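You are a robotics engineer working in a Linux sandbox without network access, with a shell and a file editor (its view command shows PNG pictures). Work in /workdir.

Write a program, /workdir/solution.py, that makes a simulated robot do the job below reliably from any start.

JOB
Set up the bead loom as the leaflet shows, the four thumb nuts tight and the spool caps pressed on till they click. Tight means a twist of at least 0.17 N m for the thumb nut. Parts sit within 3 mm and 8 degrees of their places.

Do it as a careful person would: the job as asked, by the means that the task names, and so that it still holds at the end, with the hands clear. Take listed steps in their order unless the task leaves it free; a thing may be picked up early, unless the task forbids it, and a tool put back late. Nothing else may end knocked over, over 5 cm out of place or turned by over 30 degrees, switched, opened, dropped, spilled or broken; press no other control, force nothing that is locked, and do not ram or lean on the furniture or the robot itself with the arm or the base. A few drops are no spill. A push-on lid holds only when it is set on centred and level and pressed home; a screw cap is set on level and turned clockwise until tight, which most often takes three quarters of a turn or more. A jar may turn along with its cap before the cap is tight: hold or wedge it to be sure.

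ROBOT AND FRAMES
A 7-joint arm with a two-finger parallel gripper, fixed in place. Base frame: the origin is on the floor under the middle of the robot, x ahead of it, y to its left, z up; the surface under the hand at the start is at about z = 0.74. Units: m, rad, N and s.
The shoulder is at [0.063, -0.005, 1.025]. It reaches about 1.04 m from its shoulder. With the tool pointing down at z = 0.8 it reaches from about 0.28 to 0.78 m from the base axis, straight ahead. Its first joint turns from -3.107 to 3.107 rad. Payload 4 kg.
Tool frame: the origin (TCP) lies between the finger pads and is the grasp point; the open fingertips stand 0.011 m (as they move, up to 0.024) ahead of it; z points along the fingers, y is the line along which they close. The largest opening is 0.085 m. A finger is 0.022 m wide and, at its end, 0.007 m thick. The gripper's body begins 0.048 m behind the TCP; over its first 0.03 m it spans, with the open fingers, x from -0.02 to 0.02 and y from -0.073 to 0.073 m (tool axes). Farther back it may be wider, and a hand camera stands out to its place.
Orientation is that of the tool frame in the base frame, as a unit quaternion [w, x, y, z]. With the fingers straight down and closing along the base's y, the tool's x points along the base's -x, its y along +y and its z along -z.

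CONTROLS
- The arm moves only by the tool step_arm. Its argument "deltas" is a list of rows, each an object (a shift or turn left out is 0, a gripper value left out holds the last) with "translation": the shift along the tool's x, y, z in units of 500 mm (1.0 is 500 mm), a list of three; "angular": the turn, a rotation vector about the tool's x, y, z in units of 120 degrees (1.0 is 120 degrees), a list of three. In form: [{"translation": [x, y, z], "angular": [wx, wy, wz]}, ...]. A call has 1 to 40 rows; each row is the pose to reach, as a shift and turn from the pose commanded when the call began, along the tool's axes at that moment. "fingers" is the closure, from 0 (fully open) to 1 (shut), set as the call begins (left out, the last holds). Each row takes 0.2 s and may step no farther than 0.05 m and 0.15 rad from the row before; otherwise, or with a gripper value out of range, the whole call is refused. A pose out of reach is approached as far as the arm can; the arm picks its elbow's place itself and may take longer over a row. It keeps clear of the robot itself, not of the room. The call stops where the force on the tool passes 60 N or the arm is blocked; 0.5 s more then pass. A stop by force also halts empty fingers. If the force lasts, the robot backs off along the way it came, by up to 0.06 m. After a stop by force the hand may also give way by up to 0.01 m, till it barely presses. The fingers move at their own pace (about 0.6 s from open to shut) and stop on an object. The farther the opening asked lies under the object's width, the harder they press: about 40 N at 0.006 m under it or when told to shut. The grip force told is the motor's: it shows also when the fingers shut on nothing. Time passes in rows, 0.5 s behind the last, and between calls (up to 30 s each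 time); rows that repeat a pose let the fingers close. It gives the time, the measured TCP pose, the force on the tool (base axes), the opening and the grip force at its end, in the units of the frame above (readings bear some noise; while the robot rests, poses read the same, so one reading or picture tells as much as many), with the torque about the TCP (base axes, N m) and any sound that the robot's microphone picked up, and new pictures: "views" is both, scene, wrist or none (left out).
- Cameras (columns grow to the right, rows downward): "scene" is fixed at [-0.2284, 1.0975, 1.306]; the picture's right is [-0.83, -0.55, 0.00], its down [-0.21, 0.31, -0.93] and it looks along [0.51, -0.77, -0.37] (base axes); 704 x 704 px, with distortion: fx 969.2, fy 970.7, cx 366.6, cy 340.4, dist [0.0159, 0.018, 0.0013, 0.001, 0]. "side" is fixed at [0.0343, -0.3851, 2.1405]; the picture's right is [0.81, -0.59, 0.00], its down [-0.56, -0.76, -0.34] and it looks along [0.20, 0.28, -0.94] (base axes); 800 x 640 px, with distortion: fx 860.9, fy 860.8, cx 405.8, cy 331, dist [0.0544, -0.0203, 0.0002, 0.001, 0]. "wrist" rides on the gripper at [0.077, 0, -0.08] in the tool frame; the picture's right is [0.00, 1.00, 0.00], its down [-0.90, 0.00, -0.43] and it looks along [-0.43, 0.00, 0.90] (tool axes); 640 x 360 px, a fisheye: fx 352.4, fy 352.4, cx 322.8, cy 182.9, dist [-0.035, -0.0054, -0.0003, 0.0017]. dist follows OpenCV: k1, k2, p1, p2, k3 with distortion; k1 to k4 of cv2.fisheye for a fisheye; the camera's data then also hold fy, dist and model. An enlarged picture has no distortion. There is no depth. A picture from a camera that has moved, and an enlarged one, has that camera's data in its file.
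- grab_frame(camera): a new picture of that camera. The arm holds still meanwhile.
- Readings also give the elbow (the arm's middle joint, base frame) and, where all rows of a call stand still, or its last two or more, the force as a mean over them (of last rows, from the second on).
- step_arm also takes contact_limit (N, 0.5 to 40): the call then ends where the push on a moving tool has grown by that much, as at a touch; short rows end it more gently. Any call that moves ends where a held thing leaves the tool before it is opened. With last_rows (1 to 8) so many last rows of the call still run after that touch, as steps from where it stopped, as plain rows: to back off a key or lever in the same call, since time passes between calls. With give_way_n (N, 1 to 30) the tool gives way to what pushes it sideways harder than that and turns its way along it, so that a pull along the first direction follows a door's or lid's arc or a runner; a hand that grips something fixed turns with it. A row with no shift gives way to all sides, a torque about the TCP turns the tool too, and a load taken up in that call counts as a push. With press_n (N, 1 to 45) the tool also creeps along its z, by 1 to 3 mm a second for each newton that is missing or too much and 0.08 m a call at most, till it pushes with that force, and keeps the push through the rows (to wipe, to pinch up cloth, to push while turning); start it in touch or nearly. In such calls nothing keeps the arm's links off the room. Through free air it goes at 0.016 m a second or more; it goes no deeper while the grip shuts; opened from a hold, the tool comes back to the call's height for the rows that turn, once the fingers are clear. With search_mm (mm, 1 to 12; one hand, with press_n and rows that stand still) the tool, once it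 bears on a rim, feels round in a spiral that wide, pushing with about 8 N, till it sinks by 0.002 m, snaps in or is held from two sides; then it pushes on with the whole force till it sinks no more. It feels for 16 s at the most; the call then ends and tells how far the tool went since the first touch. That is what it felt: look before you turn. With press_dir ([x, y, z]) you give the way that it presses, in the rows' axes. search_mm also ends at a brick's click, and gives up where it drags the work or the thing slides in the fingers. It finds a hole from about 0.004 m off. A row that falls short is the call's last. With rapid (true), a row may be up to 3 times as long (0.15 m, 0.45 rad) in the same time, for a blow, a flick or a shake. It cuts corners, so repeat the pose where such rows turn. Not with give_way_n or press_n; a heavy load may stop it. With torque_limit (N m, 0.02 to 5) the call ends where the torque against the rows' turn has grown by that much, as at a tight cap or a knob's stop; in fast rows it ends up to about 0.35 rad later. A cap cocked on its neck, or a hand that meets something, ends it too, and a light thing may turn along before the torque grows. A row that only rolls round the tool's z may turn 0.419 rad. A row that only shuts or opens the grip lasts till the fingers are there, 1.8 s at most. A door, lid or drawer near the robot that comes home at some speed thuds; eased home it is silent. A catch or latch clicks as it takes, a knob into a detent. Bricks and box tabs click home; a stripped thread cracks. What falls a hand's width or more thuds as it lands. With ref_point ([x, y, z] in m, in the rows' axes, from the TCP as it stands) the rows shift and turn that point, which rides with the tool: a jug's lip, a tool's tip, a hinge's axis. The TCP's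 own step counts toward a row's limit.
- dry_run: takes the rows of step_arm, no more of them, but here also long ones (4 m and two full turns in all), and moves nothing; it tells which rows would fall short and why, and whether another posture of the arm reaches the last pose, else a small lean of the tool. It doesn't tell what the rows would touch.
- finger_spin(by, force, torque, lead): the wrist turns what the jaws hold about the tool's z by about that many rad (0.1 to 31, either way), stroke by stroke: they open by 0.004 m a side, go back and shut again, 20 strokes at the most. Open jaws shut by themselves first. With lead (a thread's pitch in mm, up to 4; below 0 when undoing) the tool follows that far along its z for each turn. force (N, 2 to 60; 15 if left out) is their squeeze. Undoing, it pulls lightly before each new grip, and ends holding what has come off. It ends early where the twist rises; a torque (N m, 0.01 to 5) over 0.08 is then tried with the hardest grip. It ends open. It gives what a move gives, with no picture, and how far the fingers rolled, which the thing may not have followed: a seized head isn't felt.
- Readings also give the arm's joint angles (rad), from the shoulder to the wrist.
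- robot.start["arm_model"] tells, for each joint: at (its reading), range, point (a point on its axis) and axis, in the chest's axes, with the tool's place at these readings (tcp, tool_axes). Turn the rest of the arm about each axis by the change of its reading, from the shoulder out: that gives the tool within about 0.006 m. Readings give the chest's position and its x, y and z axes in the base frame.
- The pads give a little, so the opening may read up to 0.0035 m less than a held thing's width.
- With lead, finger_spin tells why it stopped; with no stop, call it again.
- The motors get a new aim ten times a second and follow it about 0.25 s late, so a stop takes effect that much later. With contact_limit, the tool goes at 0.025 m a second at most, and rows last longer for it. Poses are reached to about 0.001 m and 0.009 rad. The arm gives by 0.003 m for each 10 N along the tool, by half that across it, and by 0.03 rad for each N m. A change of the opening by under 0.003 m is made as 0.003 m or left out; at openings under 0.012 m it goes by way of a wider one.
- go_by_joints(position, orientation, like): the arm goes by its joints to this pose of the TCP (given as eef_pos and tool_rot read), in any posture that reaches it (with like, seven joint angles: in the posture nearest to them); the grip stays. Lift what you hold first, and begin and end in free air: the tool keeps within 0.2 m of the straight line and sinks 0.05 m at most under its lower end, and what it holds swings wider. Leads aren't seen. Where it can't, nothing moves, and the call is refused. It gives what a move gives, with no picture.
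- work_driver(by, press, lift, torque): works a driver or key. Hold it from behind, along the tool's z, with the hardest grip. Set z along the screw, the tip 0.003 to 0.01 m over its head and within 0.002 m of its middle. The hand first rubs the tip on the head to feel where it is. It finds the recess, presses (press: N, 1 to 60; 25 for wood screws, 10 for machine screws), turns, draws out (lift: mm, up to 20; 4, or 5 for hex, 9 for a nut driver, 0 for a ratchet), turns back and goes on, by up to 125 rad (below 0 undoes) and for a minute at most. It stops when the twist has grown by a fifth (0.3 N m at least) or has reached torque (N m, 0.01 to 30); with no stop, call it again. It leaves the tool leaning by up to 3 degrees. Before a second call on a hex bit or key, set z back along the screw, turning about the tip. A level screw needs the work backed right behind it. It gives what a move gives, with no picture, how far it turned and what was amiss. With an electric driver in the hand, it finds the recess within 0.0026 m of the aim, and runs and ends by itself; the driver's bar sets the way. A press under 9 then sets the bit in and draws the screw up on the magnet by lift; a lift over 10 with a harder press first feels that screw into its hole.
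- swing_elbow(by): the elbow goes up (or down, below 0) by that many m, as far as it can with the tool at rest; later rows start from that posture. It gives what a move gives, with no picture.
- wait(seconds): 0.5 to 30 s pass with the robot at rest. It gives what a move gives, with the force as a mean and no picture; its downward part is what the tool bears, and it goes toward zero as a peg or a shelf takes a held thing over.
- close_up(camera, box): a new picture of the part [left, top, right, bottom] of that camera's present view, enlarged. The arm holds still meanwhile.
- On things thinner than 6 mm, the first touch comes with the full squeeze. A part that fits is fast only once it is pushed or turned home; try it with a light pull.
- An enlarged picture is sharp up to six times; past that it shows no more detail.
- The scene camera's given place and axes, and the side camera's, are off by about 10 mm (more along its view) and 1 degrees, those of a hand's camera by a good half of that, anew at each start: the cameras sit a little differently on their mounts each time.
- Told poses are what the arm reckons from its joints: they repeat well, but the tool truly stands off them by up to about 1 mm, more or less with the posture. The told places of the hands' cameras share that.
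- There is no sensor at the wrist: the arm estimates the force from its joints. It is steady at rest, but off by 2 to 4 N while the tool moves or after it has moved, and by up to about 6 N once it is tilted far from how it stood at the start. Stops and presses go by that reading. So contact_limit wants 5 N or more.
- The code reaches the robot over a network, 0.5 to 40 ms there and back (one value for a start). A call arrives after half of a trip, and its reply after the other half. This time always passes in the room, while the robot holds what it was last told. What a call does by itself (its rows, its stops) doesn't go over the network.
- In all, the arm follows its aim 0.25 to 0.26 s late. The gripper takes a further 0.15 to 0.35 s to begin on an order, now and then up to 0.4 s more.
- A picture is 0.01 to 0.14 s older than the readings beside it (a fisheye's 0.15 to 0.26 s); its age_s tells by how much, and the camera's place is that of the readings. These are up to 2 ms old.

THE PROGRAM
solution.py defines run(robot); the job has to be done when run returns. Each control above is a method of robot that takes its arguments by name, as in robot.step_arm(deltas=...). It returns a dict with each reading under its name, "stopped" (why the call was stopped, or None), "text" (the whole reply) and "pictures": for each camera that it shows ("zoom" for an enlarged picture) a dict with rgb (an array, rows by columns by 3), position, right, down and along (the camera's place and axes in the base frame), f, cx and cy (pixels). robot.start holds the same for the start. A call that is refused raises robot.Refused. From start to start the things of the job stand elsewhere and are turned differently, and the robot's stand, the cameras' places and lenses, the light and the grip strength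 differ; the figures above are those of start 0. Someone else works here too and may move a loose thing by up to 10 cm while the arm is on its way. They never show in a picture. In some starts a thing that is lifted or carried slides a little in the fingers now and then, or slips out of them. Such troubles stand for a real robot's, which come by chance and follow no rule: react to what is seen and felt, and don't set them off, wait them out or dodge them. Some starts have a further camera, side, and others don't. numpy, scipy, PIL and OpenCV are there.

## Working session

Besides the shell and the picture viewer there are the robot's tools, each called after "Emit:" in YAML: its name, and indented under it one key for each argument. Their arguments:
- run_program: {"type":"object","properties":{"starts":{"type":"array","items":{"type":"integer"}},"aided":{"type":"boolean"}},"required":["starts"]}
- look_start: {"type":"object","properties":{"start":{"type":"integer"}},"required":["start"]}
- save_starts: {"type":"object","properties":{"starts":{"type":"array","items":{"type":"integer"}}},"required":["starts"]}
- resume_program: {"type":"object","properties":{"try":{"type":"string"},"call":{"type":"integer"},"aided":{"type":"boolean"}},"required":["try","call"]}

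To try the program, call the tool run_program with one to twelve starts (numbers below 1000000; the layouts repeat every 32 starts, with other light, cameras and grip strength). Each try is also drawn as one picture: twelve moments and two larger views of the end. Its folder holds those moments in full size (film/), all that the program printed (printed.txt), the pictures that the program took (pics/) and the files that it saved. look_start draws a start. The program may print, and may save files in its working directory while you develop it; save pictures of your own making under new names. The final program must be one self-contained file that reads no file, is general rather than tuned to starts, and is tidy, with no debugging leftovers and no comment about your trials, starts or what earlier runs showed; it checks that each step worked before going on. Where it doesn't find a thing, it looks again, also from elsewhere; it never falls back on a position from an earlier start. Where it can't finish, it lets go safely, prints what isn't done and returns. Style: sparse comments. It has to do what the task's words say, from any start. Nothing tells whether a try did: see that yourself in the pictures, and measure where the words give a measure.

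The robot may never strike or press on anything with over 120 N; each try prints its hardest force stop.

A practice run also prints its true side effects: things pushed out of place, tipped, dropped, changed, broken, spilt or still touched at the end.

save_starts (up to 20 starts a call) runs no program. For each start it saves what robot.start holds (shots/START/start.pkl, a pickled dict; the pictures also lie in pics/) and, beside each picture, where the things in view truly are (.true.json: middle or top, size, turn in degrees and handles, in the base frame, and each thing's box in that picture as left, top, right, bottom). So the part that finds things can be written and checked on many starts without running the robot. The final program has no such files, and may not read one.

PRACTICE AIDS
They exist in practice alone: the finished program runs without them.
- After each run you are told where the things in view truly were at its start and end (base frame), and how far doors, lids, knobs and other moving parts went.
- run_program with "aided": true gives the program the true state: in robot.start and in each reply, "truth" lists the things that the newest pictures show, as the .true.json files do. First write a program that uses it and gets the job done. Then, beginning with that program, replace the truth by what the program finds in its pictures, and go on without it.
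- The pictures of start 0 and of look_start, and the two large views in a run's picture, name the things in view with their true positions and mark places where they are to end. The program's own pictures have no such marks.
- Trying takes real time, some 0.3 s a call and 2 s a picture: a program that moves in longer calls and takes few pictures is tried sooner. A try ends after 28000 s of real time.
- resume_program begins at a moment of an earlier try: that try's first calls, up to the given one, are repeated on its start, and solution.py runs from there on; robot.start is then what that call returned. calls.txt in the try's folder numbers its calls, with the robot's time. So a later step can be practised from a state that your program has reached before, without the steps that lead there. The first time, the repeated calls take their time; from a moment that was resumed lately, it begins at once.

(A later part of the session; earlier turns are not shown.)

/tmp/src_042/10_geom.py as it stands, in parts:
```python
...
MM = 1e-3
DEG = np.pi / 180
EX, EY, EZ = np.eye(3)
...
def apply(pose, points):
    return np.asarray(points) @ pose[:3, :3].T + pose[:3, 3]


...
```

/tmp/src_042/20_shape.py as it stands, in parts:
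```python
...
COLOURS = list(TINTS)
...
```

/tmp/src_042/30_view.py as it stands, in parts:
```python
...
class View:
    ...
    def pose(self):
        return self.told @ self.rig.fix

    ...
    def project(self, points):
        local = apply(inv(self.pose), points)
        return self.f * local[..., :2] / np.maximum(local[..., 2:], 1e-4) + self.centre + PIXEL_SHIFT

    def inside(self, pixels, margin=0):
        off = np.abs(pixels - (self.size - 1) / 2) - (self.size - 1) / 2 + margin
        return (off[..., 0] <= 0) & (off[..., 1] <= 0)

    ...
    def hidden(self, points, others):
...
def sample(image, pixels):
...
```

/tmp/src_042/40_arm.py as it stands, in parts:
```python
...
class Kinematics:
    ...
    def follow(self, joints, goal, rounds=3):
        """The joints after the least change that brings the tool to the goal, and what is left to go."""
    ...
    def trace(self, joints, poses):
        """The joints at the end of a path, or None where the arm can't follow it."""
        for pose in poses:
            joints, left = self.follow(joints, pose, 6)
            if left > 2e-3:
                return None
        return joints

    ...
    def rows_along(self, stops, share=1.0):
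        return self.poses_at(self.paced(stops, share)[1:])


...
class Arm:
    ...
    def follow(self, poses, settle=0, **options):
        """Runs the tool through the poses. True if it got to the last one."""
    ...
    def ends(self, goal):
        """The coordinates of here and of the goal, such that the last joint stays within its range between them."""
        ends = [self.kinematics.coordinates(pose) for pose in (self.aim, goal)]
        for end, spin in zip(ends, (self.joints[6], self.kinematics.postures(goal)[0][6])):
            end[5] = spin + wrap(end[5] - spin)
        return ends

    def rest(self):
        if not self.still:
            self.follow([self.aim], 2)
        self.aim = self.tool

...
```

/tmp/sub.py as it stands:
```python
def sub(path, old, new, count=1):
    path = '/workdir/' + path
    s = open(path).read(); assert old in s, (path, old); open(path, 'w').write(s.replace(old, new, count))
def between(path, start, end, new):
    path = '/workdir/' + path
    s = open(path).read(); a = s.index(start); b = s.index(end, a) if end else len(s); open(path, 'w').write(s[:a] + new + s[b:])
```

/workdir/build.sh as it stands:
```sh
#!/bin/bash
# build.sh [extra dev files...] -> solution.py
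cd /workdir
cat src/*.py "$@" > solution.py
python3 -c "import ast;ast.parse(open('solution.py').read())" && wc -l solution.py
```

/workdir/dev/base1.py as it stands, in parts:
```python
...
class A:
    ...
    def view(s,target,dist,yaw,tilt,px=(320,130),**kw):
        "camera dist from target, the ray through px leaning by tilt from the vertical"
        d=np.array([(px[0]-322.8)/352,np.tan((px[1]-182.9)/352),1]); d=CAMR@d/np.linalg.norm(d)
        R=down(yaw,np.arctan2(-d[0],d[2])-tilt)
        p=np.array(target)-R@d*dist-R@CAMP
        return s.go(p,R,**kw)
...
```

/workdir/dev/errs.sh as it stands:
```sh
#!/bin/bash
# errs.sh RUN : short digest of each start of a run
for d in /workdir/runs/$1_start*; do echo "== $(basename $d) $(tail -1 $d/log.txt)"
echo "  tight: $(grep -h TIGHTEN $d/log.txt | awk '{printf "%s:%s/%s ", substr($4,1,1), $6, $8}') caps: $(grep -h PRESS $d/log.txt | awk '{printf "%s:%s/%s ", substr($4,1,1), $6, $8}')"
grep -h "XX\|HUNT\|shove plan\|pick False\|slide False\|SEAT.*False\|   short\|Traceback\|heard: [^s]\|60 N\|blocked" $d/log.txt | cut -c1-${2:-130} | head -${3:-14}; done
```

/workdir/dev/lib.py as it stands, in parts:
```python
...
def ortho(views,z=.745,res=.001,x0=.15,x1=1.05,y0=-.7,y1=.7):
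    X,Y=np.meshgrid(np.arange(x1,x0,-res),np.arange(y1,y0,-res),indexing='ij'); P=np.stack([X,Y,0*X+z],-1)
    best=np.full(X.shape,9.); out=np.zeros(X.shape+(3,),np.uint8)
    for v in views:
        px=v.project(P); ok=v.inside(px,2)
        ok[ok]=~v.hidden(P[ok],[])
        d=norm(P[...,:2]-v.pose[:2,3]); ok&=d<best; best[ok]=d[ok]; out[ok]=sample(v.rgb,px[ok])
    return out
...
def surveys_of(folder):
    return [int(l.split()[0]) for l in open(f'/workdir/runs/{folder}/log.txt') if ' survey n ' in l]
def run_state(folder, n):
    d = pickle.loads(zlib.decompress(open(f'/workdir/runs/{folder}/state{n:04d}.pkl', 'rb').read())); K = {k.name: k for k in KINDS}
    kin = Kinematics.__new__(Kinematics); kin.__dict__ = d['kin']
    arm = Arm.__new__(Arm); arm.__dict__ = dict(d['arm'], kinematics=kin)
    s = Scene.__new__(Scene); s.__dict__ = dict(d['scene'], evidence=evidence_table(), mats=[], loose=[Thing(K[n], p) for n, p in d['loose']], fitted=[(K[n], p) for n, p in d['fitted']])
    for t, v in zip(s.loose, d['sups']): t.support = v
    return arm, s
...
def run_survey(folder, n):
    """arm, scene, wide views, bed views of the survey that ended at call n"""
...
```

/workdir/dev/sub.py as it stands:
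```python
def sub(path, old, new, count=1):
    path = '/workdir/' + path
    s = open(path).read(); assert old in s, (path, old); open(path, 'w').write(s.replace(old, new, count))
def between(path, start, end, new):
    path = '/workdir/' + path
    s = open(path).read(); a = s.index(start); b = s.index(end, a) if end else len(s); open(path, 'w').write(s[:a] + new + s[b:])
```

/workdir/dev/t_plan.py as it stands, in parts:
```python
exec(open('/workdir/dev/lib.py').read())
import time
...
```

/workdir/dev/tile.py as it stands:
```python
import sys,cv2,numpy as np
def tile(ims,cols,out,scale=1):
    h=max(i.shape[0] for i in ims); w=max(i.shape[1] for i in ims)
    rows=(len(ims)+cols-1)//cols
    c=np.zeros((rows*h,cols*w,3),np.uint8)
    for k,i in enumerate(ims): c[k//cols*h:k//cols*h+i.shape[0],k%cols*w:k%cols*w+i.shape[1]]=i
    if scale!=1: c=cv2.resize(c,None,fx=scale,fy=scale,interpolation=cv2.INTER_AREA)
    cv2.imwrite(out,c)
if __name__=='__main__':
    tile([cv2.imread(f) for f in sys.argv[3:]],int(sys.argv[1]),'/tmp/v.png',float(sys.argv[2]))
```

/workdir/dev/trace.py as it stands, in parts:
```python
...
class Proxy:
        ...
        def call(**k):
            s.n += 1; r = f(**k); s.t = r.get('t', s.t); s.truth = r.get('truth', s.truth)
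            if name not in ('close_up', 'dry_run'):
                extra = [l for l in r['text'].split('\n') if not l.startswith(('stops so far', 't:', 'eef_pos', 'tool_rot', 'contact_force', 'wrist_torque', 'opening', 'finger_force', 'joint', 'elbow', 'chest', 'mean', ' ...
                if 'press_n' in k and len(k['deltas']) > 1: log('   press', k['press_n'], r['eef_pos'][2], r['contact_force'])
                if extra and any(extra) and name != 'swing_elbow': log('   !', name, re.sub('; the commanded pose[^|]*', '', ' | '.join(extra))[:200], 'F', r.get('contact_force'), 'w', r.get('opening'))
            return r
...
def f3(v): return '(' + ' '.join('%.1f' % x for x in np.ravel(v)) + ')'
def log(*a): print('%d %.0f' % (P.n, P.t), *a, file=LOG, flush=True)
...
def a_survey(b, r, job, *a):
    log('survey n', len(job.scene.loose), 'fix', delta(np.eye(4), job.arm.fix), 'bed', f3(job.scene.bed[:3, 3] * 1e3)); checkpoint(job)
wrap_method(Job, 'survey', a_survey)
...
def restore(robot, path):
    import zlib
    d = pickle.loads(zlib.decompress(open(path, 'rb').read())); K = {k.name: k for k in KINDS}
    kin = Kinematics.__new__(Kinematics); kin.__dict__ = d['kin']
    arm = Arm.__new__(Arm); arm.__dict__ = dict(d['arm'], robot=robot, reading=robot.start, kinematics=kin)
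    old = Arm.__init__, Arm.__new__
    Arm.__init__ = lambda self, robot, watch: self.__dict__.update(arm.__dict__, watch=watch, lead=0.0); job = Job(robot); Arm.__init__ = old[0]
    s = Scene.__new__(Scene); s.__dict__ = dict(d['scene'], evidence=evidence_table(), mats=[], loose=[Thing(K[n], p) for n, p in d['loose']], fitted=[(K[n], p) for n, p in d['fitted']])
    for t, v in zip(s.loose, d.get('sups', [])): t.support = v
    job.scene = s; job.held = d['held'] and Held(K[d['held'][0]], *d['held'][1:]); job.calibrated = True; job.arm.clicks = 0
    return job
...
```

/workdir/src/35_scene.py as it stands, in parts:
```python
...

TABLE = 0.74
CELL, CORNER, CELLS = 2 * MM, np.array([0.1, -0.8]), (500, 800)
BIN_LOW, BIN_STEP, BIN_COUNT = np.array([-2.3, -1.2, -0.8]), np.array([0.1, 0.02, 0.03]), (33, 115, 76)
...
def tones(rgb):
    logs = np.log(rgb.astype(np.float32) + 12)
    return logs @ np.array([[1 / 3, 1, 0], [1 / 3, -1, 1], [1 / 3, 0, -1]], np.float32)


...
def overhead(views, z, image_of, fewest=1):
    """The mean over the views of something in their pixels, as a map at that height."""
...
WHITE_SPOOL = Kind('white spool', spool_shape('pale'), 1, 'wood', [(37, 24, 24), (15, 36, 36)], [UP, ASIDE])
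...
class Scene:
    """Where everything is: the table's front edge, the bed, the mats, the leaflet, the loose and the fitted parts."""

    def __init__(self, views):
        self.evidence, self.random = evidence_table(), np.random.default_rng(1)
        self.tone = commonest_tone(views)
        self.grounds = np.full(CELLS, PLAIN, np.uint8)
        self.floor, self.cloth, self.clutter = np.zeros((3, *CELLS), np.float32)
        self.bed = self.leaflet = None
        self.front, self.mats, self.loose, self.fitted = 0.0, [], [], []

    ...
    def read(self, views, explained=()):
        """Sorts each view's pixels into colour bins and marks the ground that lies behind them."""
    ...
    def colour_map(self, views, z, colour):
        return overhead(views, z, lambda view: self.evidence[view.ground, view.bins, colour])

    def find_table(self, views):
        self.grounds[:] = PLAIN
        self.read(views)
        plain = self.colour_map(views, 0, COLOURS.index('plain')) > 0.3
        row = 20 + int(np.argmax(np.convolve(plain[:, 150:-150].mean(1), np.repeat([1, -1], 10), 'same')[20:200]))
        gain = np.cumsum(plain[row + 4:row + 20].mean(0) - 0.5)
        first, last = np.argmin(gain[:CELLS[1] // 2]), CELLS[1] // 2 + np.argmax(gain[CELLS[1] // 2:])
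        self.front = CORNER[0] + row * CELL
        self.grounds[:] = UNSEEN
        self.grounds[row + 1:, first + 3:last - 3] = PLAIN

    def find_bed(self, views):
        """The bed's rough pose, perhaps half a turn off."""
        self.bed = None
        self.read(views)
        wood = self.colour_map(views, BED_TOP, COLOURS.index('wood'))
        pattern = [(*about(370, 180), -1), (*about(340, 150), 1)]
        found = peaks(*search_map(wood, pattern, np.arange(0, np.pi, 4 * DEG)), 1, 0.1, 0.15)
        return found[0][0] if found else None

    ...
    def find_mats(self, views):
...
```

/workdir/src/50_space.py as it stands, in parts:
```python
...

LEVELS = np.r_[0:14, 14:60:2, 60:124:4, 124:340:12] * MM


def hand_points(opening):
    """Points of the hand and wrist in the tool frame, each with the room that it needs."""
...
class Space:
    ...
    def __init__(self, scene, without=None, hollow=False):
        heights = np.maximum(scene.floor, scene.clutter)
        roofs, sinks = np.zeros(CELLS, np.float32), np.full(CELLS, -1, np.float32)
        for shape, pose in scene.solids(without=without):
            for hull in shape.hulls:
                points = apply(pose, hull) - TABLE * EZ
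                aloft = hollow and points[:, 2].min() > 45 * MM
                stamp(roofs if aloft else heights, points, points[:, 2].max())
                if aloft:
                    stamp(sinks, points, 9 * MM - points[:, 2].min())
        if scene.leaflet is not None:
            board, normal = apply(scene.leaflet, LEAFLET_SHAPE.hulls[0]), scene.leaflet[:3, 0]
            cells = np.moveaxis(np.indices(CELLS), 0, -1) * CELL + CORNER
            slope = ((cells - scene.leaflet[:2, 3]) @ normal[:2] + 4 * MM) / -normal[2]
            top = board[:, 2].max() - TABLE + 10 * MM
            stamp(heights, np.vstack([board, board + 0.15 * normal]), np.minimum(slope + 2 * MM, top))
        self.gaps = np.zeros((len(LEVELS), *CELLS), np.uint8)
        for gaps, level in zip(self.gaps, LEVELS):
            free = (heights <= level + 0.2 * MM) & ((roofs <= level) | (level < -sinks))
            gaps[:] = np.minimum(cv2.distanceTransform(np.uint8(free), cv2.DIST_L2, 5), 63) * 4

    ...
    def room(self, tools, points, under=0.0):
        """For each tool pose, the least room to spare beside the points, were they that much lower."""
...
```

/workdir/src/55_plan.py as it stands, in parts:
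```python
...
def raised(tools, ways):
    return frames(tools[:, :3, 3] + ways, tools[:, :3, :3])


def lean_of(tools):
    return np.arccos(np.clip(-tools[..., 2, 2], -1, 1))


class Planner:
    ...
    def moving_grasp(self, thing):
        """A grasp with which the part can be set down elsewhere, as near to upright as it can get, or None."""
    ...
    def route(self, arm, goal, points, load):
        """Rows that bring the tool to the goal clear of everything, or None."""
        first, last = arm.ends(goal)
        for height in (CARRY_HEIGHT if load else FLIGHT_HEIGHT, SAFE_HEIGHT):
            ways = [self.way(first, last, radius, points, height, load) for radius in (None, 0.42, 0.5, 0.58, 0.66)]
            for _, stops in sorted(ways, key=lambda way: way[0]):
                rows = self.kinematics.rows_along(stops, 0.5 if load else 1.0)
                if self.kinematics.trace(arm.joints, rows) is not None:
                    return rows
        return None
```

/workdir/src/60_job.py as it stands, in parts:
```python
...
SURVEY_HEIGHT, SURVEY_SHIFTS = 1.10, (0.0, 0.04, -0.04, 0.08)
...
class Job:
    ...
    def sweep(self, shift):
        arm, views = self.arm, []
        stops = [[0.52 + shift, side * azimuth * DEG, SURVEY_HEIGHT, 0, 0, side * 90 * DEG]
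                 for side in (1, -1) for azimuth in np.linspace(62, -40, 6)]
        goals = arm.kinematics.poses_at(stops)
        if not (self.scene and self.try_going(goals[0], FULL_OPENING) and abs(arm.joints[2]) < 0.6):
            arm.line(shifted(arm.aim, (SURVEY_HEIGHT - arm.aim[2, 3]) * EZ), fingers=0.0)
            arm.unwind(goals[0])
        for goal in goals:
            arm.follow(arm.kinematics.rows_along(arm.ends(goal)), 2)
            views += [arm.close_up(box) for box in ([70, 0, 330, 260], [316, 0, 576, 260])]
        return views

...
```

View /tmp/o.jpg

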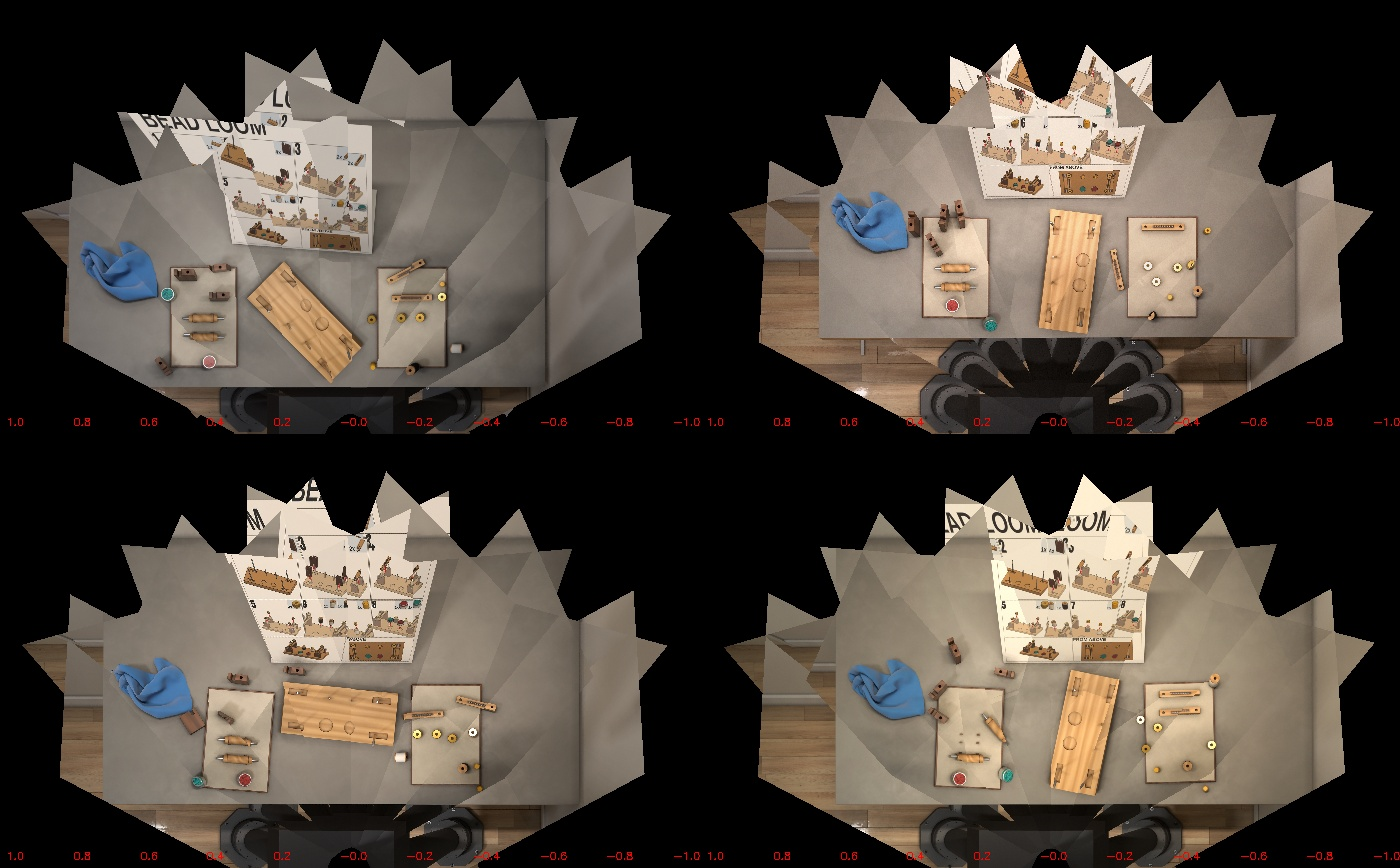

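```bash
cd /workdir; grep -n "stopped\|blocked" runs/047_start127/log.txt | awk -F'[: ]' '$2>1283' | grep -v "changed by as much\|torque" | cut -c1-200 | head -5; cat > /tmp/w.py <<'E'
exec(open('/workdir/dev/lib.py').read())
best={}
for f in sorted(glob.glob('/workdir/runs/0[34]*_start*/log.txt')):
    f=f.split('/')[-2]; k=int(f.split('start')[1])%32
    if int(f[:3])>=37 and int(f[:3]) not in (45,46,38,40,41) and surveys_of(f): best[k]=f
print(sorted(best), len(best))
profs={}
for k,f in sorted(best.items()):
    try: arm,s,wide,near=run_survey(f,surveys_of(f)[0])
    except Exception as e: print(k,f,repr(e)); continue
    s.find_mats(wide); mid=np.mean([p[1,3] for _,p in s.mats])
    ys=np.arange(-.95,-.3,.002); xs=s.front+np.arange(.02,.6,.01)
    P=np.stack([*np.meshgrid(xs,ys,indexing='ij'),np.full((len(xs),len(ys)),TABLE)],-1)
    rows=[]
    for v in wide:
        px=v.project(P); ok=v.inside(px,2); ok[ok]=~v.hidden(P[ok],[])
        g=np.where(ok,sample(np.float32(tones(v.rgb)[...,0]),px.reshape(-1,2)).reshape(ok.shape),np.nan); rows.append(g)
    profs[k]=(mid,s.front,np.vstack(rows),len(s.mats))
pickle.dump((ys,profs),open('/tmp/profs.pkl','wb'))
E
python3 /tmp/w.py; cat > /tmp/w2.py <<'E'
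import pickle,numpy as np,cv2,warnings
from scipy import ndimage
warnings.simplefilter('ignore')
ys,profs=pickle.load(open('/tmp/profs.pkl','rb'))
im=np.full((1100,1400,3),255,np.uint8)
for n,(k,(mid,front,g,nm)) in enumerate(profs.items()):
    g=ndimage.uniform_filter1d(np.nan_to_num(g,nan=0),3,axis=1)+np.where(ndimage.maximum_filter1d(np.isnan(g),3,axis=1),np.nan,0)
    d=10
    dip=np.minimum(g[:,2*d:],g[:,:-2*d])-g[:,d:-d]; cnt=np.isfinite(dip).sum(0); prof=np.where(cnt>15,np.nanmedian(dip,0),0); y=ys[d:-d]
    ok=y<-.5; j=np.argmax(np.where(ok,prof,-1)); rest=prof[ok&(np.abs(y-y[j])>.025)].max()
    print(k,nm,'mid %.3f front %.3f wall %.3f rel %.3f dip %.3f next %.3f'%(mid,front,y[j],y[j]-mid,prof[j],rest))
E
python3 /tmp/w2.py
```

```text
[0, 1, 3, 4, 5, 6, 7, 8, 9, 10, 11, 12, 13, 14, 15, 16, 17, 18, 19, 20, 21, 22, 23, 24, 25, 26, 27, 28, 29, 30, 31] 31
0 2 mid -0.022 front 0.242 wall -0.738 rel -0.716 dip 0.172 next 0.000
1 2 mid -0.011 front 0.292 wall -0.736 rel -0.725 dip 0.204 next 0.000
3 2 mid 0.074 front 0.292 wall -0.638 rel -0.712 dip 0.247 next 0.000
4 2 mid 0.078 front 0.390 wall -0.636 rel -0.714 dip 0.286 next 0.000
5 2 mid 0.128 front 0.390 wall -0.588 rel -0.716 dip 0.369 next 0.000
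6 2 mid -0.066 front 0.290 wall -0.784 rel -0.718 dip 0.176 next 0.000
7 2 mid 0.077 front 0.292 wall -0.638 rel -0.715 dip 0.332 next 0.000
8 2 mid -0.016 front 0.242 wall -0.738 rel -0.722 dip 0.208 next 0.000
9 2 mid 0.077 front 0.290 wall -0.638 rel -0.715 dip 0.232 next 0.000
10 2 mid -0.022 front 0.290 wall -0.736 rel -0.714 dip 0.185 next 0.000
11 2 mid 0.024 front 0.290 wall -0.688 rel -0.712 dip 0.207 next 0.000
12 2 mid 0.027 front 0.290 wall -0.688 rel -0.715 dip 0.301 next 0.000
13 2 mid 0.030 front 0.340 wall -0.688 rel -0.718 dip 0.208 next 0.001
14 2 mid 0.075 front 0.240 wall -0.638 rel -0.713 dip 0.206 next 0.000
15 2 mid -0.019 front 0.342 wall -0.736 rel -0.717 dip 0.204 next 0.000
16 2 mid -0.023 front 0.190 wall -0.734 rel -0.711 dip 0.115 next 0.000
17 2 mid 0.027 front 0.240 wall -0.688 rel -0.715 dip 0.200 next 0.000
18 2 mid -0.073 front 0.290 wall -0.786 rel -0.713 dip 0.198 next 0.000
19 2 mid 0.074 front 0.240 wall -0.636 rel -0.710 dip 0.266 next 0.000
20 2 mid 0.127 front 0.240 wall -0.586 rel -0.713 dip 0.289 next 0.000
21 2 mid -0.025 front 0.340 wall -0.736 rel -0.711 dip 0.168 next 0.000
22 2 mid 0.026 front 0.242 wall -0.688 rel -0.714 dip 0.218 next 0.000
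23 2 mid 0.023 front 0.242 wall -0.688 rel -0.711 dip 0.210 next 0.000
24 2 mid -0.081 front 0.190 wall -0.784 rel -0.703 dip 0.133 next 0.000
25 2 mid -0.022 front 0.242 wall -0.736 rel -0.714 dip 0.161 next 0.000
26 2 mid -0.073 front 0.342 wall -0.784 rel -0.711 dip 0.140 next 0.021
27 2 mid 0.128 front 0.342 wall -0.588 rel -0.716 dip 0.361 next 0.000
28 2 mid 0.033 front 0.240 wall -0.686 rel -0.719 dip 0.213 next 0.000
29 2 mid -0.072 front 0.240 wall -0.784 rel -0.712 dip 0.140 next 0.011
30 2 mid 0.027 front 0.342 wall -0.688 rel -0.715 dip 0.190 next 0.000
31 2 mid 0.128 front 0.190 wall -0.586 rel -0.714 dip 0.290 next 0.000
```

```bash
cd /workdir; cp -r src dev/src_047; python3 - <<'E'
exec(open('/workdir/dev/sub.py').read())
sub('src/35_scene.py',"""        self.front = CORNER[0] + row * CELL
""","""        self.front = CORNER[0] + row * CELL
        self.find_wall(overhead(views, 0, lambda view: tones(view.rgb)[..., 0])[row + 10:row + 230, :170])
""")
sub('src/35_scene.py',"""    def find_bed(self, views):""",'''    def find_wall(self, light):
        """The wall at the table's right end shows as a dark line along its foot. Else the map's end counts as one."""
        dips = np.percentile(np.minimum(light[:, 20:], light[:, :-20]) - light[:, 10:-10], 20, axis=0)
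        self.wall = CORNER[1] + CELL * (10 + dips.argmax() * (dips.max() > 0.05))

    def find_bed(self, views):''')
sub('src/35_scene.py',"""self.front, self.mats, self.loose, self.fitted = 0.0, [], [], []""","""self.front, self.wall, self.mats, self.loose, self.fitted = 0.0, NEAREST_WALL, [], [], []""")
sub('src/35_scene.py',"""TABLE = 0.74
""","""TABLE, NEAREST_WALL = 0.74, -0.56
""")
sub('src/35_scene.py',"the table's front edge, the bed,","the table's front edge, the wall, the bed,")
sub('src/50_space.py',"""        self.gaps = np.zeros(""","""        heights[:, :round((scene.wall + WALL_ROOM - CORNER[1]) / CELL)] = 1.0
        self.gaps = np.zeros(""")
sub('src/50_space.py',"""124:340:12] * MM
""","""124:340:12] * MM
WALL_ROOM = 35 * MM
""")
sub('src/55_plan.py',"""                if self.kinematics.trace(arm.joints, rows) is not None:
""","""                off_wall = self.space.room(raised(rows, 0.5 * EZ), points).min() > -8 * MM
                if off_wall and self.kinematics.trace(arm.joints, rows) is not None:
""")
sub('src/60_job.py',"""        stops = [[0.52 + shift, side * azimuth * DEG, SURVEY_HEIGHT, 0, 0, side * 90 * DEG]
                 for side in (1, -1) for azimuth in np.linspace(62, -40, 6)]
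""","""        radius, wall = 0.52 + shift, self.scene.wall if self.scene else NEAREST_WALL
        rightmost = np.arcsin(max((wall + 0.13) / radius, -0.88))
        stops = [[radius, azimuth, SURVEY_HEIGHT, 0, 0, side * 90 * DEG]
                 for side, first in ((1, 62 * DEG), (-1, rightmost)) for azimuth in np.linspace(first, -side * 40 * DEG, 6)]
""")
E
cat > /tmp/w3.py <<'E'
exec(open('/workdir/dev/lib.py').read())
best={}
for f in sorted(glob.glob('/workdir/runs/0[34]*_start*/log.txt')):
    f=f.split('/')[-2]; k=int(f.split('start')[1])%32
    if int(f[:3])>=37 and int(f[:3]) not in (45,46,38,40,41) and surveys_of(f): best[k]=f
old=Scene.find_wall
def fw(s,light):
    old(s,light); d=np.percentile(np.minimum(light[:, 20:], light[:, :-20]) - light[:, 10:-10], 20, axis=0); s.d=d.max(); s.rest=np.max(np.where(abs(np.arange(len(d))-d.argmax())>12,d,-1))
Scene.find_wall=fw
for k,f in sorted(best.items()):
    out=[]
    for n in surveys_of(f)[:4]:
        try: arm,s,wide,near=run_survey(f,n)
        except Exception as e: continue
        S=Scene(wide); S.find_table(wide); out.append('%.3f(%.2f %.2f)'%(S.wall,S.d,S.rest))
    print(k,*out)
E
python3 /tmp/w3.py; awk '$1>=1270 && $1<=1290' runs/047_start117/log.txt | cut -c1-200
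```

```text
0 -0.736(0.18 -0.03) -0.736(0.23 -0.02) -0.736(0.17 -0.02)
1 -0.734(0.22 -0.03) -0.734(0.27 -0.02) -0.734(0.18 -0.03) -0.734(0.30 -0.03)
3 -0.636(0.32 -0.03) -0.638(0.38 -0.03) -0.636(0.32 -0.02) -0.636(0.38 -0.03)
4 -0.634(0.30 -0.02)
5 -0.586(0.40 -0.02) -0.586(0.45 -0.02) -0.584(0.36 -0.01)
6 -0.780(0.08 -0.02)
7 -0.638(0.38 -0.02) -0.636(0.42 -0.03)
8 -0.736(0.22 -0.02)
9 -0.638(0.27 -0.01) -0.638(0.34 -0.02)
10 -0.736(0.17 -0.02)
11 -0.686(0.25 -0.02) -0.686(0.28 -0.02) -0.686(0.20 -0.02) -0.686(0.34 -0.03)
12 -0.686(0.32 -0.02) -0.686(0.34 -0.02) -0.684(0.27 -0.02)
13 -0.686(0.21 -0.03)
14 -0.636(0.30 -0.02) -0.636(0.36 -0.02) -0.636(0.24 -0.01) -0.636(0.36 -0.03)
15 -0.734(0.21 -0.02) -0.734(0.27 -0.02)
16 -0.780(0.00 0.00) -0.736(0.26 -0.03)
17 -0.686(0.25 -0.01)
18 -0.778(0.07 -0.01) -0.780(0.08 -0.02)
19 -0.634(0.28 -0.02)
20 -0.586(0.32 -0.02) -0.586(0.35 -0.03) -0.586(0.32 -0.02) -0.586(0.31 -0.03)
21 -0.734(0.17 -0.03) -0.734(0.23 -0.02) -0.734(0.15 -0.03)
22 -0.688(0.22 -0.02) -0.688(0.27 -0.02)
23 -0.686(0.25 -0.02) -0.686(0.30 -0.03) -0.686(0.20 -0.02) -0.686(0.39 -0.03)
24 -0.780(0.03 -0.02)
25 -0.736(0.18 -0.02) -0.736(0.22 -0.02) -0.736(0.14 -0.02) -0.736(0.27 -0.02)
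26 -0.780(0.00 -0.02) -0.776(0.09 -0.01) -0.780(0.08 -0.02) -0.780(0.08 -0.01)
27 -0.586(0.39 -0.02) -0.586(0.45 -0.02) -0.586(0.40 -0.02) -0.586(0.52 -0.03)
28 -0.686(0.28 -0.03) -0.686(0.31 -0.03) -0.686(0.24 -0.02) -0.686(0.44 -0.03)
29 -0.780(0.08 -0.01) -0.780(0.08 -0.00) -0.780(0.08 -0.01) -0.780(0.08 -0.01)
30 -0.686(0.22 -0.03) -0.686(0.27 -0.02) -0.686(0.18 -0.03) -0.686(0.26 -0.02)
31 -0.586(0.33 -0.03) -0.586(0.33 -0.04) -0.586(0.32 -0.02) -0.588(0.19 0.00)
1274 1725 set down (567.9 -373.1 759.3) tilt 110 lean 21
1274 1725 -- done spool cap 15
1281 1741 inspect spool cap (563.9 -374.6 757.0) tilt 90 moved (-4.0 -1.4 -2.3) sup 0.76 
1282 1746    noroute (-1.2 0.8 -0.5 1.8 -2.5 -0.1 0.5) (-0.5 1.0 0.0 1.0 0.2 1.2 1.4) (568.1 -368.7 827.7)
1282 1746 XX pick Trouble('no free way')
1286 1751    noroute (-1.2 0.7 -0.6 1.8 -2.8 -0.1 0.9) (1.1 0.4 0.0 1.2 -0.0 1.6 1.6) (285.4 423.8 1100.0)
1288 1765 unwind (1.1 0.4 0.0 1.2 0.0 1.6 1.6)
```

```bash
cd /workdir; python3 - <<'E'
exec(open('/workdir/dev/sub.py').read())
sub('src/35_scene.py',"""        self.find_wall(overhead(views, 0, lambda view: tones(view.rgb)[..., 0])[row + 10:row + 230, :170])
""","""        self.find_wall(views, slice(max(row + 10, 100), 300))
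""")
between('src/35_scene.py',"    def find_wall(","    def find_bed(",'''    def find_wall(self, views, rows):
        """The wall at the table's right end shows as a grey line along its foot. Else the map's end counts as one."""
        light = overhead(views, 0, lambda view: tones(view.rgb)[..., 0])[rows, :170]
        grey = ~ndimage.binary_dilation(self.colour_map(views, 4, COLOURS.index('walnut')) > 0, iterations=5)[rows, 10:160]
        dips = np.median((np.minimum(light[:, 20:], light[:, :-20]) - light[:, 10:-10]) * grey, 0)
        self.wall = CORNER[1] + CELL * (10 + dips.argmax() * (dips.max() > 0.07))

''')
E
sed -n '/def find_table/,/def find_bed/p' src/35_scene.py
python3 - <<'E'
s=open('/tmp/w3.py').read()
a=s.index('def fw'); b=s.index('Scene.find_wall=fw')
s=s[:a]+'''def fw(self,views,rows):
    old(self,views,rows); s=self
    light = overhead(views, 0, lambda view: tones(view.rgb)[..., 0])[rows, :270]
    grey = ~ndimage.binary_dilation(self.colour_map(views, 4, COLOURS.index('walnut')) > 0, iterations=5)[rows, 10:260]
    d = np.median((np.minimum(light[:, 20:], light[:, :-20]) - light[:, 10:-10]) * grey, 0)
    s.d=d.max(); s.rest=np.max(np.where(abs(np.arange(len(d))-d.argmax())>12,d,-1))
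'''+s[b:]
open('/tmp/w3.py','w').write(s.replace('[:4]','[:2]'))
E
python3 /tmp/w3.py | paste - - ; awk '$1>=1255 && $1<=1282' runs/047_start117/log.txt | cut -c1-200
```

```text
    def find_table(self, views):
        self.grounds[:] = PLAIN
        self.read(views)
        plain = self.colour_map(views, 0, COLOURS.index('plain')) > 0.3
        row = 20 + int(np.argmax(np.convolve(plain[:, 150:-150].mean(1), np.repeat([1, -1], 10), 'same')[20:200]))
        gain = np.cumsum(plain[row + 4:row + 20].mean(0) - 0.5)
        first, last = np.argmin(gain[:CELLS[1] // 2]), CELLS[1] // 2 + np.argmax(gain[CELLS[1] // 2:])
        self.front = CORNER[0] + row * CELL
        self.find_wall(views, slice(max(row + 10, 100), 300))
        self.grounds[:] = UNSEEN
        self.grounds[row + 1:, first + 3:last - 3] = PLAIN

    def find_wall(self, views, rows):
        """The wall at the table's right end shows as a grey line along its foot. Else the map's end counts as one."""
        light = overhead(views, 0, lambda view: tones(view.rgb)[..., 0])[rows, :170]
        grey = ~ndimage.binary_dilation(self.colour_map(views, 4, COLOURS.index('walnut')) > 0, iterations=5)[rows, 10:160]
        dips = np.median((np.minimum(light[:, 20:], light[:, :-20]) - light[:, 10:-10]) * grey, 0)
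        self.wall = CORNER[1] + CELL * (10 + dips.argmax() * (dips.max() > 0.07))

    def find_bed(self, views):
0 -0.736(0.21 0.02) -0.736(0.27 0.02)	1 -0.734(0.26 0.01) -0.734(0.31 0.02)
3 -0.636(0.36 0.00) -0.636(0.45 0.00)	4 -0.634(0.39 0.02)
5 -0.586(0.49 0.04) -0.586(0.52 0.02)	6 -0.780(0.10 0.00)
7 -0.638(0.42 0.03) -0.636(0.53 0.03)	8 -0.736(0.24 0.02)
9 -0.638(0.31 0.02) -0.638(0.39 0.02)	10 -0.736(0.21 0.03)
11 -0.686(0.27 0.00) -0.686(0.32 0.00)	12 -0.686(0.35 0.01) -0.686(0.38 0.02)
13 -0.686(0.25 0.02)	14 -0.636(0.32 0.01) -0.636(0.38 0.00)
15 -0.734(0.24 0.03) -0.734(0.33 0.03)	16 -0.780(0.00 0.00) -0.736(0.32 0.00)
17 -0.686(0.27 0.02)	18 -0.780(0.10 0.01) -0.780(0.11 0.02)
19 -0.634(0.35 0.01)	20 -0.586(0.40 0.01) -0.586(0.36 0.00)
21 -0.734(0.22 0.01) -0.734(0.31 0.01)	22 -0.688(0.25 0.00) -0.688(0.29 0.01)
23 -0.686(0.29 0.00) -0.686(0.36 0.00)	24 -0.780(0.10 0.00)
25 -0.736(0.20 0.00) -0.736(0.24 0.00)	26 -0.780(0.07 0.00) -0.780(0.10 0.05)
27 -0.586(0.48 0.04) -0.586(0.53 0.03)	28 -0.686(0.32 0.03) -0.686(0.38 0.02)
29 -0.780(0.10 0.02) -0.780(0.10 0.01)	30 -0.686(0.24 0.02) -0.686(0.29 0.03)
31 -0.586(0.40 0.00) -0.586(0.37 0.00)	
1256 1692 confirm spool cap sup 0.85 col 0.02
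1256 1692 bed (-1.1 -0.6 -0.3)(-0.0 -0.0 0.0) sup 0.89
1256 1692 inspect spool cap (505.6 -8.1 804.2) tilt 0 moved (-0.7 0.1 -2.3) sup 0.85 SEAT (-0.0 0.0 -0.5) True
1256 1692 PRESS True clicks 1 h -0.5
1256 1692 -- done spool cap 15
1260 1699 inspect spool cap (654.5 -465.3 747.7) tilt 180 moved (-0.4 0.9 0.8) sup 0.95 
1266 1709 pick True lean 49 down w 16.1/16.0 F 16.9 q3 0.69
1268 1710 held (0.0 -0.3 0.3)(-0.0 -0.5 -0.1) sup 0.97
1274 1725 set down (567.9 -373.1 759.3) tilt 110 lean 21
1274 1725 -- done spool cap 15
1281 1741 inspect spool cap (563.9 -374.6 757.0) tilt 90 moved (-4.0 -1.4 -2.3) sup 0.76 
1282 1746    noroute (-1.2 0.8 -0.5 1.8 -2.5 -0.1 0.5) (-0.5 1.0 0.0 1.0 0.2 1.2 1.4) (568.1 -368.7 827.7)
1282 1746 XX pick Trouble('no free way')
```

```bash
cd /workdir; cat > /tmp/w.py <<'E'
exec(open('/workdir/dev/lib.py').read())
f='042_start48'
arm,s,wide,near=run_survey(f,surveys_of(f)[0]); print(len(wide),len(near),surveys_of(f))
print([np.round(v.pose[:2,3],2).tolist() for v in wide[::2]])
S=Scene(wide); S.read(wide)
light = overhead(wide, 0, lambda view: tones(view.rgb)[..., 0]); w=S.colour_map(wide,4,COLOURS.index('walnut'))
o=ortho(wide,.74,.002,0.1,1.1,-.8,.8)
cv2.imwrite('/tmp/o.jpg',np.vstack([o[...,::-1],cv2.merge([np.uint8(np.clip((light-3.5)*120,0,255))[::-1,::-1]]*2+[np.uint8(w>0)[::-1,::-1]*255])]))
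E
python3 /tmp/w.py
```

```text
24 12 [63, 143]
[[0.24, 0.49], [0.4, 0.4], [0.52, 0.26], [0.58, 0.08], [0.57, -0.1], [0.51, -0.28], [0.35, -0.5], [0.4, -0.4], [0.52, -0.26], [0.58, -0.08], [0.57, 0.11], [0.5, 0.28]]
```

View /tmp/o.jpg

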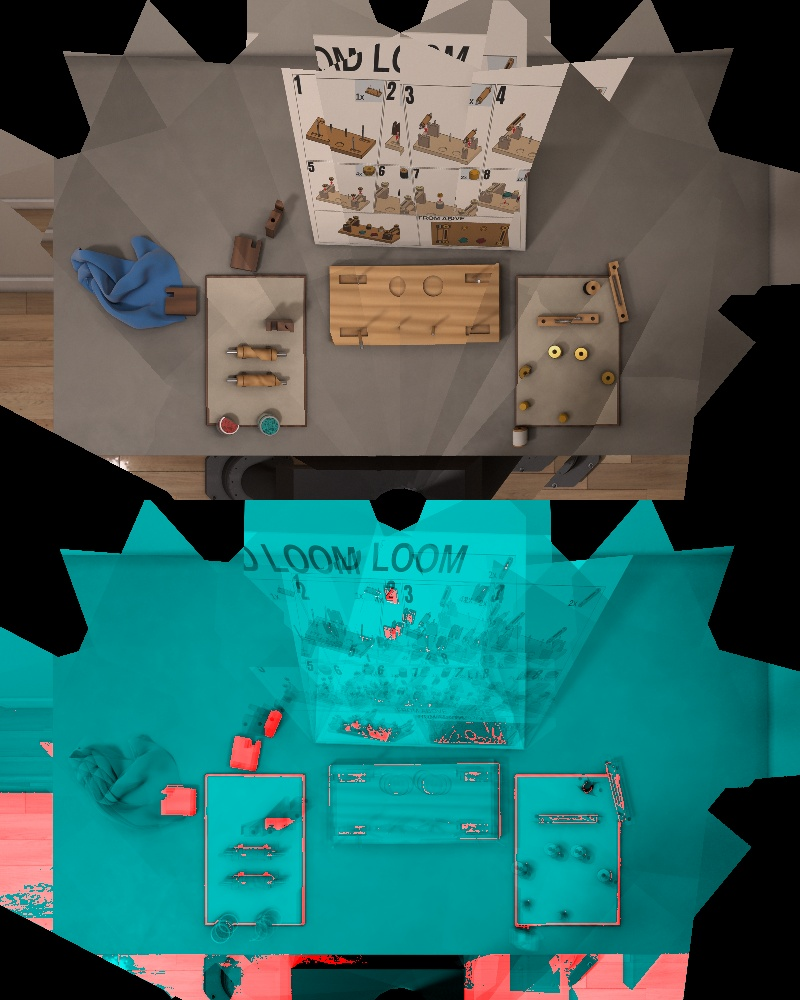

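```bash
cd /workdir; head -8 runs/042_start48/log.txt | cut -c1-200; grep -h " short" runs/04[2-7]*/log.txt | awk '$1<40' | cut -c1-150 | head -20
```

```text
3 14 unwind (1.1 0.5 -0.0 1.0 0.0 1.6 1.6)
22 29    short (50.6 27.3 -2.9)(0.3 0.1 54.5) (-0.5 0.7 1.1 1.0 -0.6 1.7 -0.3)
63 70 survey n 18 fix (-1.7 3.2 2.4)(-0.1 0.2 -0.3) bed (495.4 -30.5 740.6)
79 118 inspect cheek (649.6 251.8 770.0) tilt 1 moved (-0.3 -0.1 0.5) sup 0.80 
80 120 XX pick Trouble('no free way')
86 134 unwind (1.1 0.6 -0.0 0.8 0.0 1.7 1.6)
106 152    short (4.8 0.3 2.4)(-0.3 -0.2 0.2) (-0.7 0.8 1.1 0.8 -0.7 1.8 -1.2)
143 186 bed (0.0 -0.1 -0.5)(-0.0 0.0 -0.1) sup 0.75
22 29    short (50.6 27.3 -2.9)(0.3 0.1 54.5) (-0.5 0.7 1.1 1.0 -0.6 1.7 -0.3)
19 18    short (-1.6 -0.6 -4.8)(0.4 0.2 -0.3) (-0.5 0.5 0.5 1.0 -0.2 1.6 1.7)
22 22    short (46.2 27.7 -5.7)(0.3 -0.4 54.5) (-0.5 0.7 1.1 1.0 -0.6 1.7 -0.3)
22 30    short (50.4 28.4 3.3)(-0.1 -0.1 54.7) (-0.5 0.6 1.1 1.0 -0.6 1.8 -0.3)
22 22    short (46.6 27.3 -5.5)(0.3 0.1 54.3) (-0.5 0.6 1.1 1.0 -0.6 1.7 -0.3)
19 18    short (-4.4 -1.0 -3.1)(0.3 -0.1 -0.2) (-0.4 0.5 0.5 1.0 -0.3 1.6 1.8)
19 16    short (-4.8 -1.4 -1.3)(0.3 -0.0 -0.3) (-0.5 0.5 0.5 1.0 -0.3 1.6 1.8)
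```

```bash
cd /workdir; python3 - <<'E'
exec(open('/workdir/dev/sub.py').read())
sub('src/60_job.py',"""            arm.follow(arm.kinematics.rows_along(arm.ends(goal)), 2)
            views +=""","""            if not arm.glide(goal) and not arm.reading['stopped']:
                arm.call('swing_elbow', by=0.3)
                arm.glide(goal)
            views +=""")
sub('src/40_arm.py',"""    def rest(self):""","""    def glide(self, goal):
        return self.follow(self.kinematics.rows_along(self.ends(goal)), 2)

    def rest(self):""")
sub('dev/trace.py',"'bed', f3(job.scene.bed[:3, 3] * 1e3)); checkpoint","'bed', f3(job.scene.bed[:3, 3] * 1e3), 'wall %.3f' % job.scene.wall); checkpoint")
sub('dev/trace.py',"s.__dict__ = dict(d['scene'], evidence","s.__dict__ = dict({'wall': -0.586, **d['scene']}, evidence")
sub('dev/lib.py',"s.__dict__ = dict(d['scene'], evidence","s.__dict__ = dict({'wall': -0.586, **d['scene']}, evidence")
sub('dev/errs.sh','60 N\\|blocked','60 N\\|blocked\\|leant')
E
cat dev/chaos.py; cat > /tmp/r.py <<'E'
exec(open('/workdir/dev/lib.py').read())
arm,s=run_state('047_start127',1234)
t=next(t for t in s.loose if t.kind is WHITE_SPOOL)
for seed in range(4):
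    P=Planner(arm.kinematics,s,np.random.default_rng(seed),t); g=P.moving_grasp(t); T=g.pose@g.hold
    pts=hand_points(g.opening); y=(apply(T,pts[:,:3])[:,1]-pts[:,3]).min()
    print('lean %.0f'%(lean_of(T)/DEG),np.round(T[:3,2],2),'min y %.3f'%y,g.width,g.worth)
E
python3 /tmp/r.py
```

```text
# ---- dev: drops carried parts on purpose, skips the screwing
CH = np.random.default_rng(); JOB = [None]; ROUTED = [None]; DROPS = [0]
wrap_method(Job, '__init__', lambda b, r, job, robot: JOB.__setitem__(0, job))
wrap_method(Planner, 'route', lambda b, r, *a: ROUTED.__setitem__(0, r))
plain_follow = Arm.follow
def chaos_follow(arm, poses, settle=0, **options):
    job = JOB[0]
    if job.held and poses is ROUTED[0] and CH.random() < 0.36 and DROPS[0] < 13:
        DROPS[0] += 1; k = CH.integers(0, len(poses)) if CH.random() < .6 else max(len(poses) - 3, 0)
        if not job.scene.on_bed(poses[-1][:3, 3], .03): k = min(k, max(len(poses) - 10, 0))
        if k: plain_follow(arm, poses[:k])
        log('XX DROP', job.held.kind.name, k, len(poses), f3((arm.tool @ job.held.pose)[:3, 3] * 1e3))
        plain_follow(arm, poses[k:k + 5], 2, fingers=closure(job.held.width + 7 * MM))
        plain_follow(arm, [arm.aim], 4, fingers=1.0)
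        return plain_follow(arm, list(poses[k + 5:]) or [poses[-1]], settle)
    return plain_follow(arm, poses, settle, **options)
Arm.follow = chaos_follow
plain_secure = Job.secure
def secure(job, thing, seat):
    if thing.kind is not NUT: return plain_secure(job, thing, seat)
    job.scene.loose.remove(thing); job.scene.fitted.append((NUT, shifted(seat, HANDLING[NUT].proud * EZ)))
Job.secure = secure
lean 29 [ 0.    0.48 -0.88] min y -0.547 0.0265 5.2921227054403115
lean 30 [ 0.    0.49 -0.87] min y -0.547 0.0265 5.317161224122049
lean 30 [-0.   -0.5  -0.87] min y -0.333 0.0265 5.3244395867615495
lean 30 [-0.   -0.51 -0.86] min y -0.335 0.0265 5.34449254286518
```

```bash
cd /workdir; ./build.sh dev/trace.py dev/chaos.py; rm -rf runs/00[1-6]_* runs/01[1-9]_* runs/02*_* ; du -sh runs
```

```text
2614 solution.py
16G	runs
```

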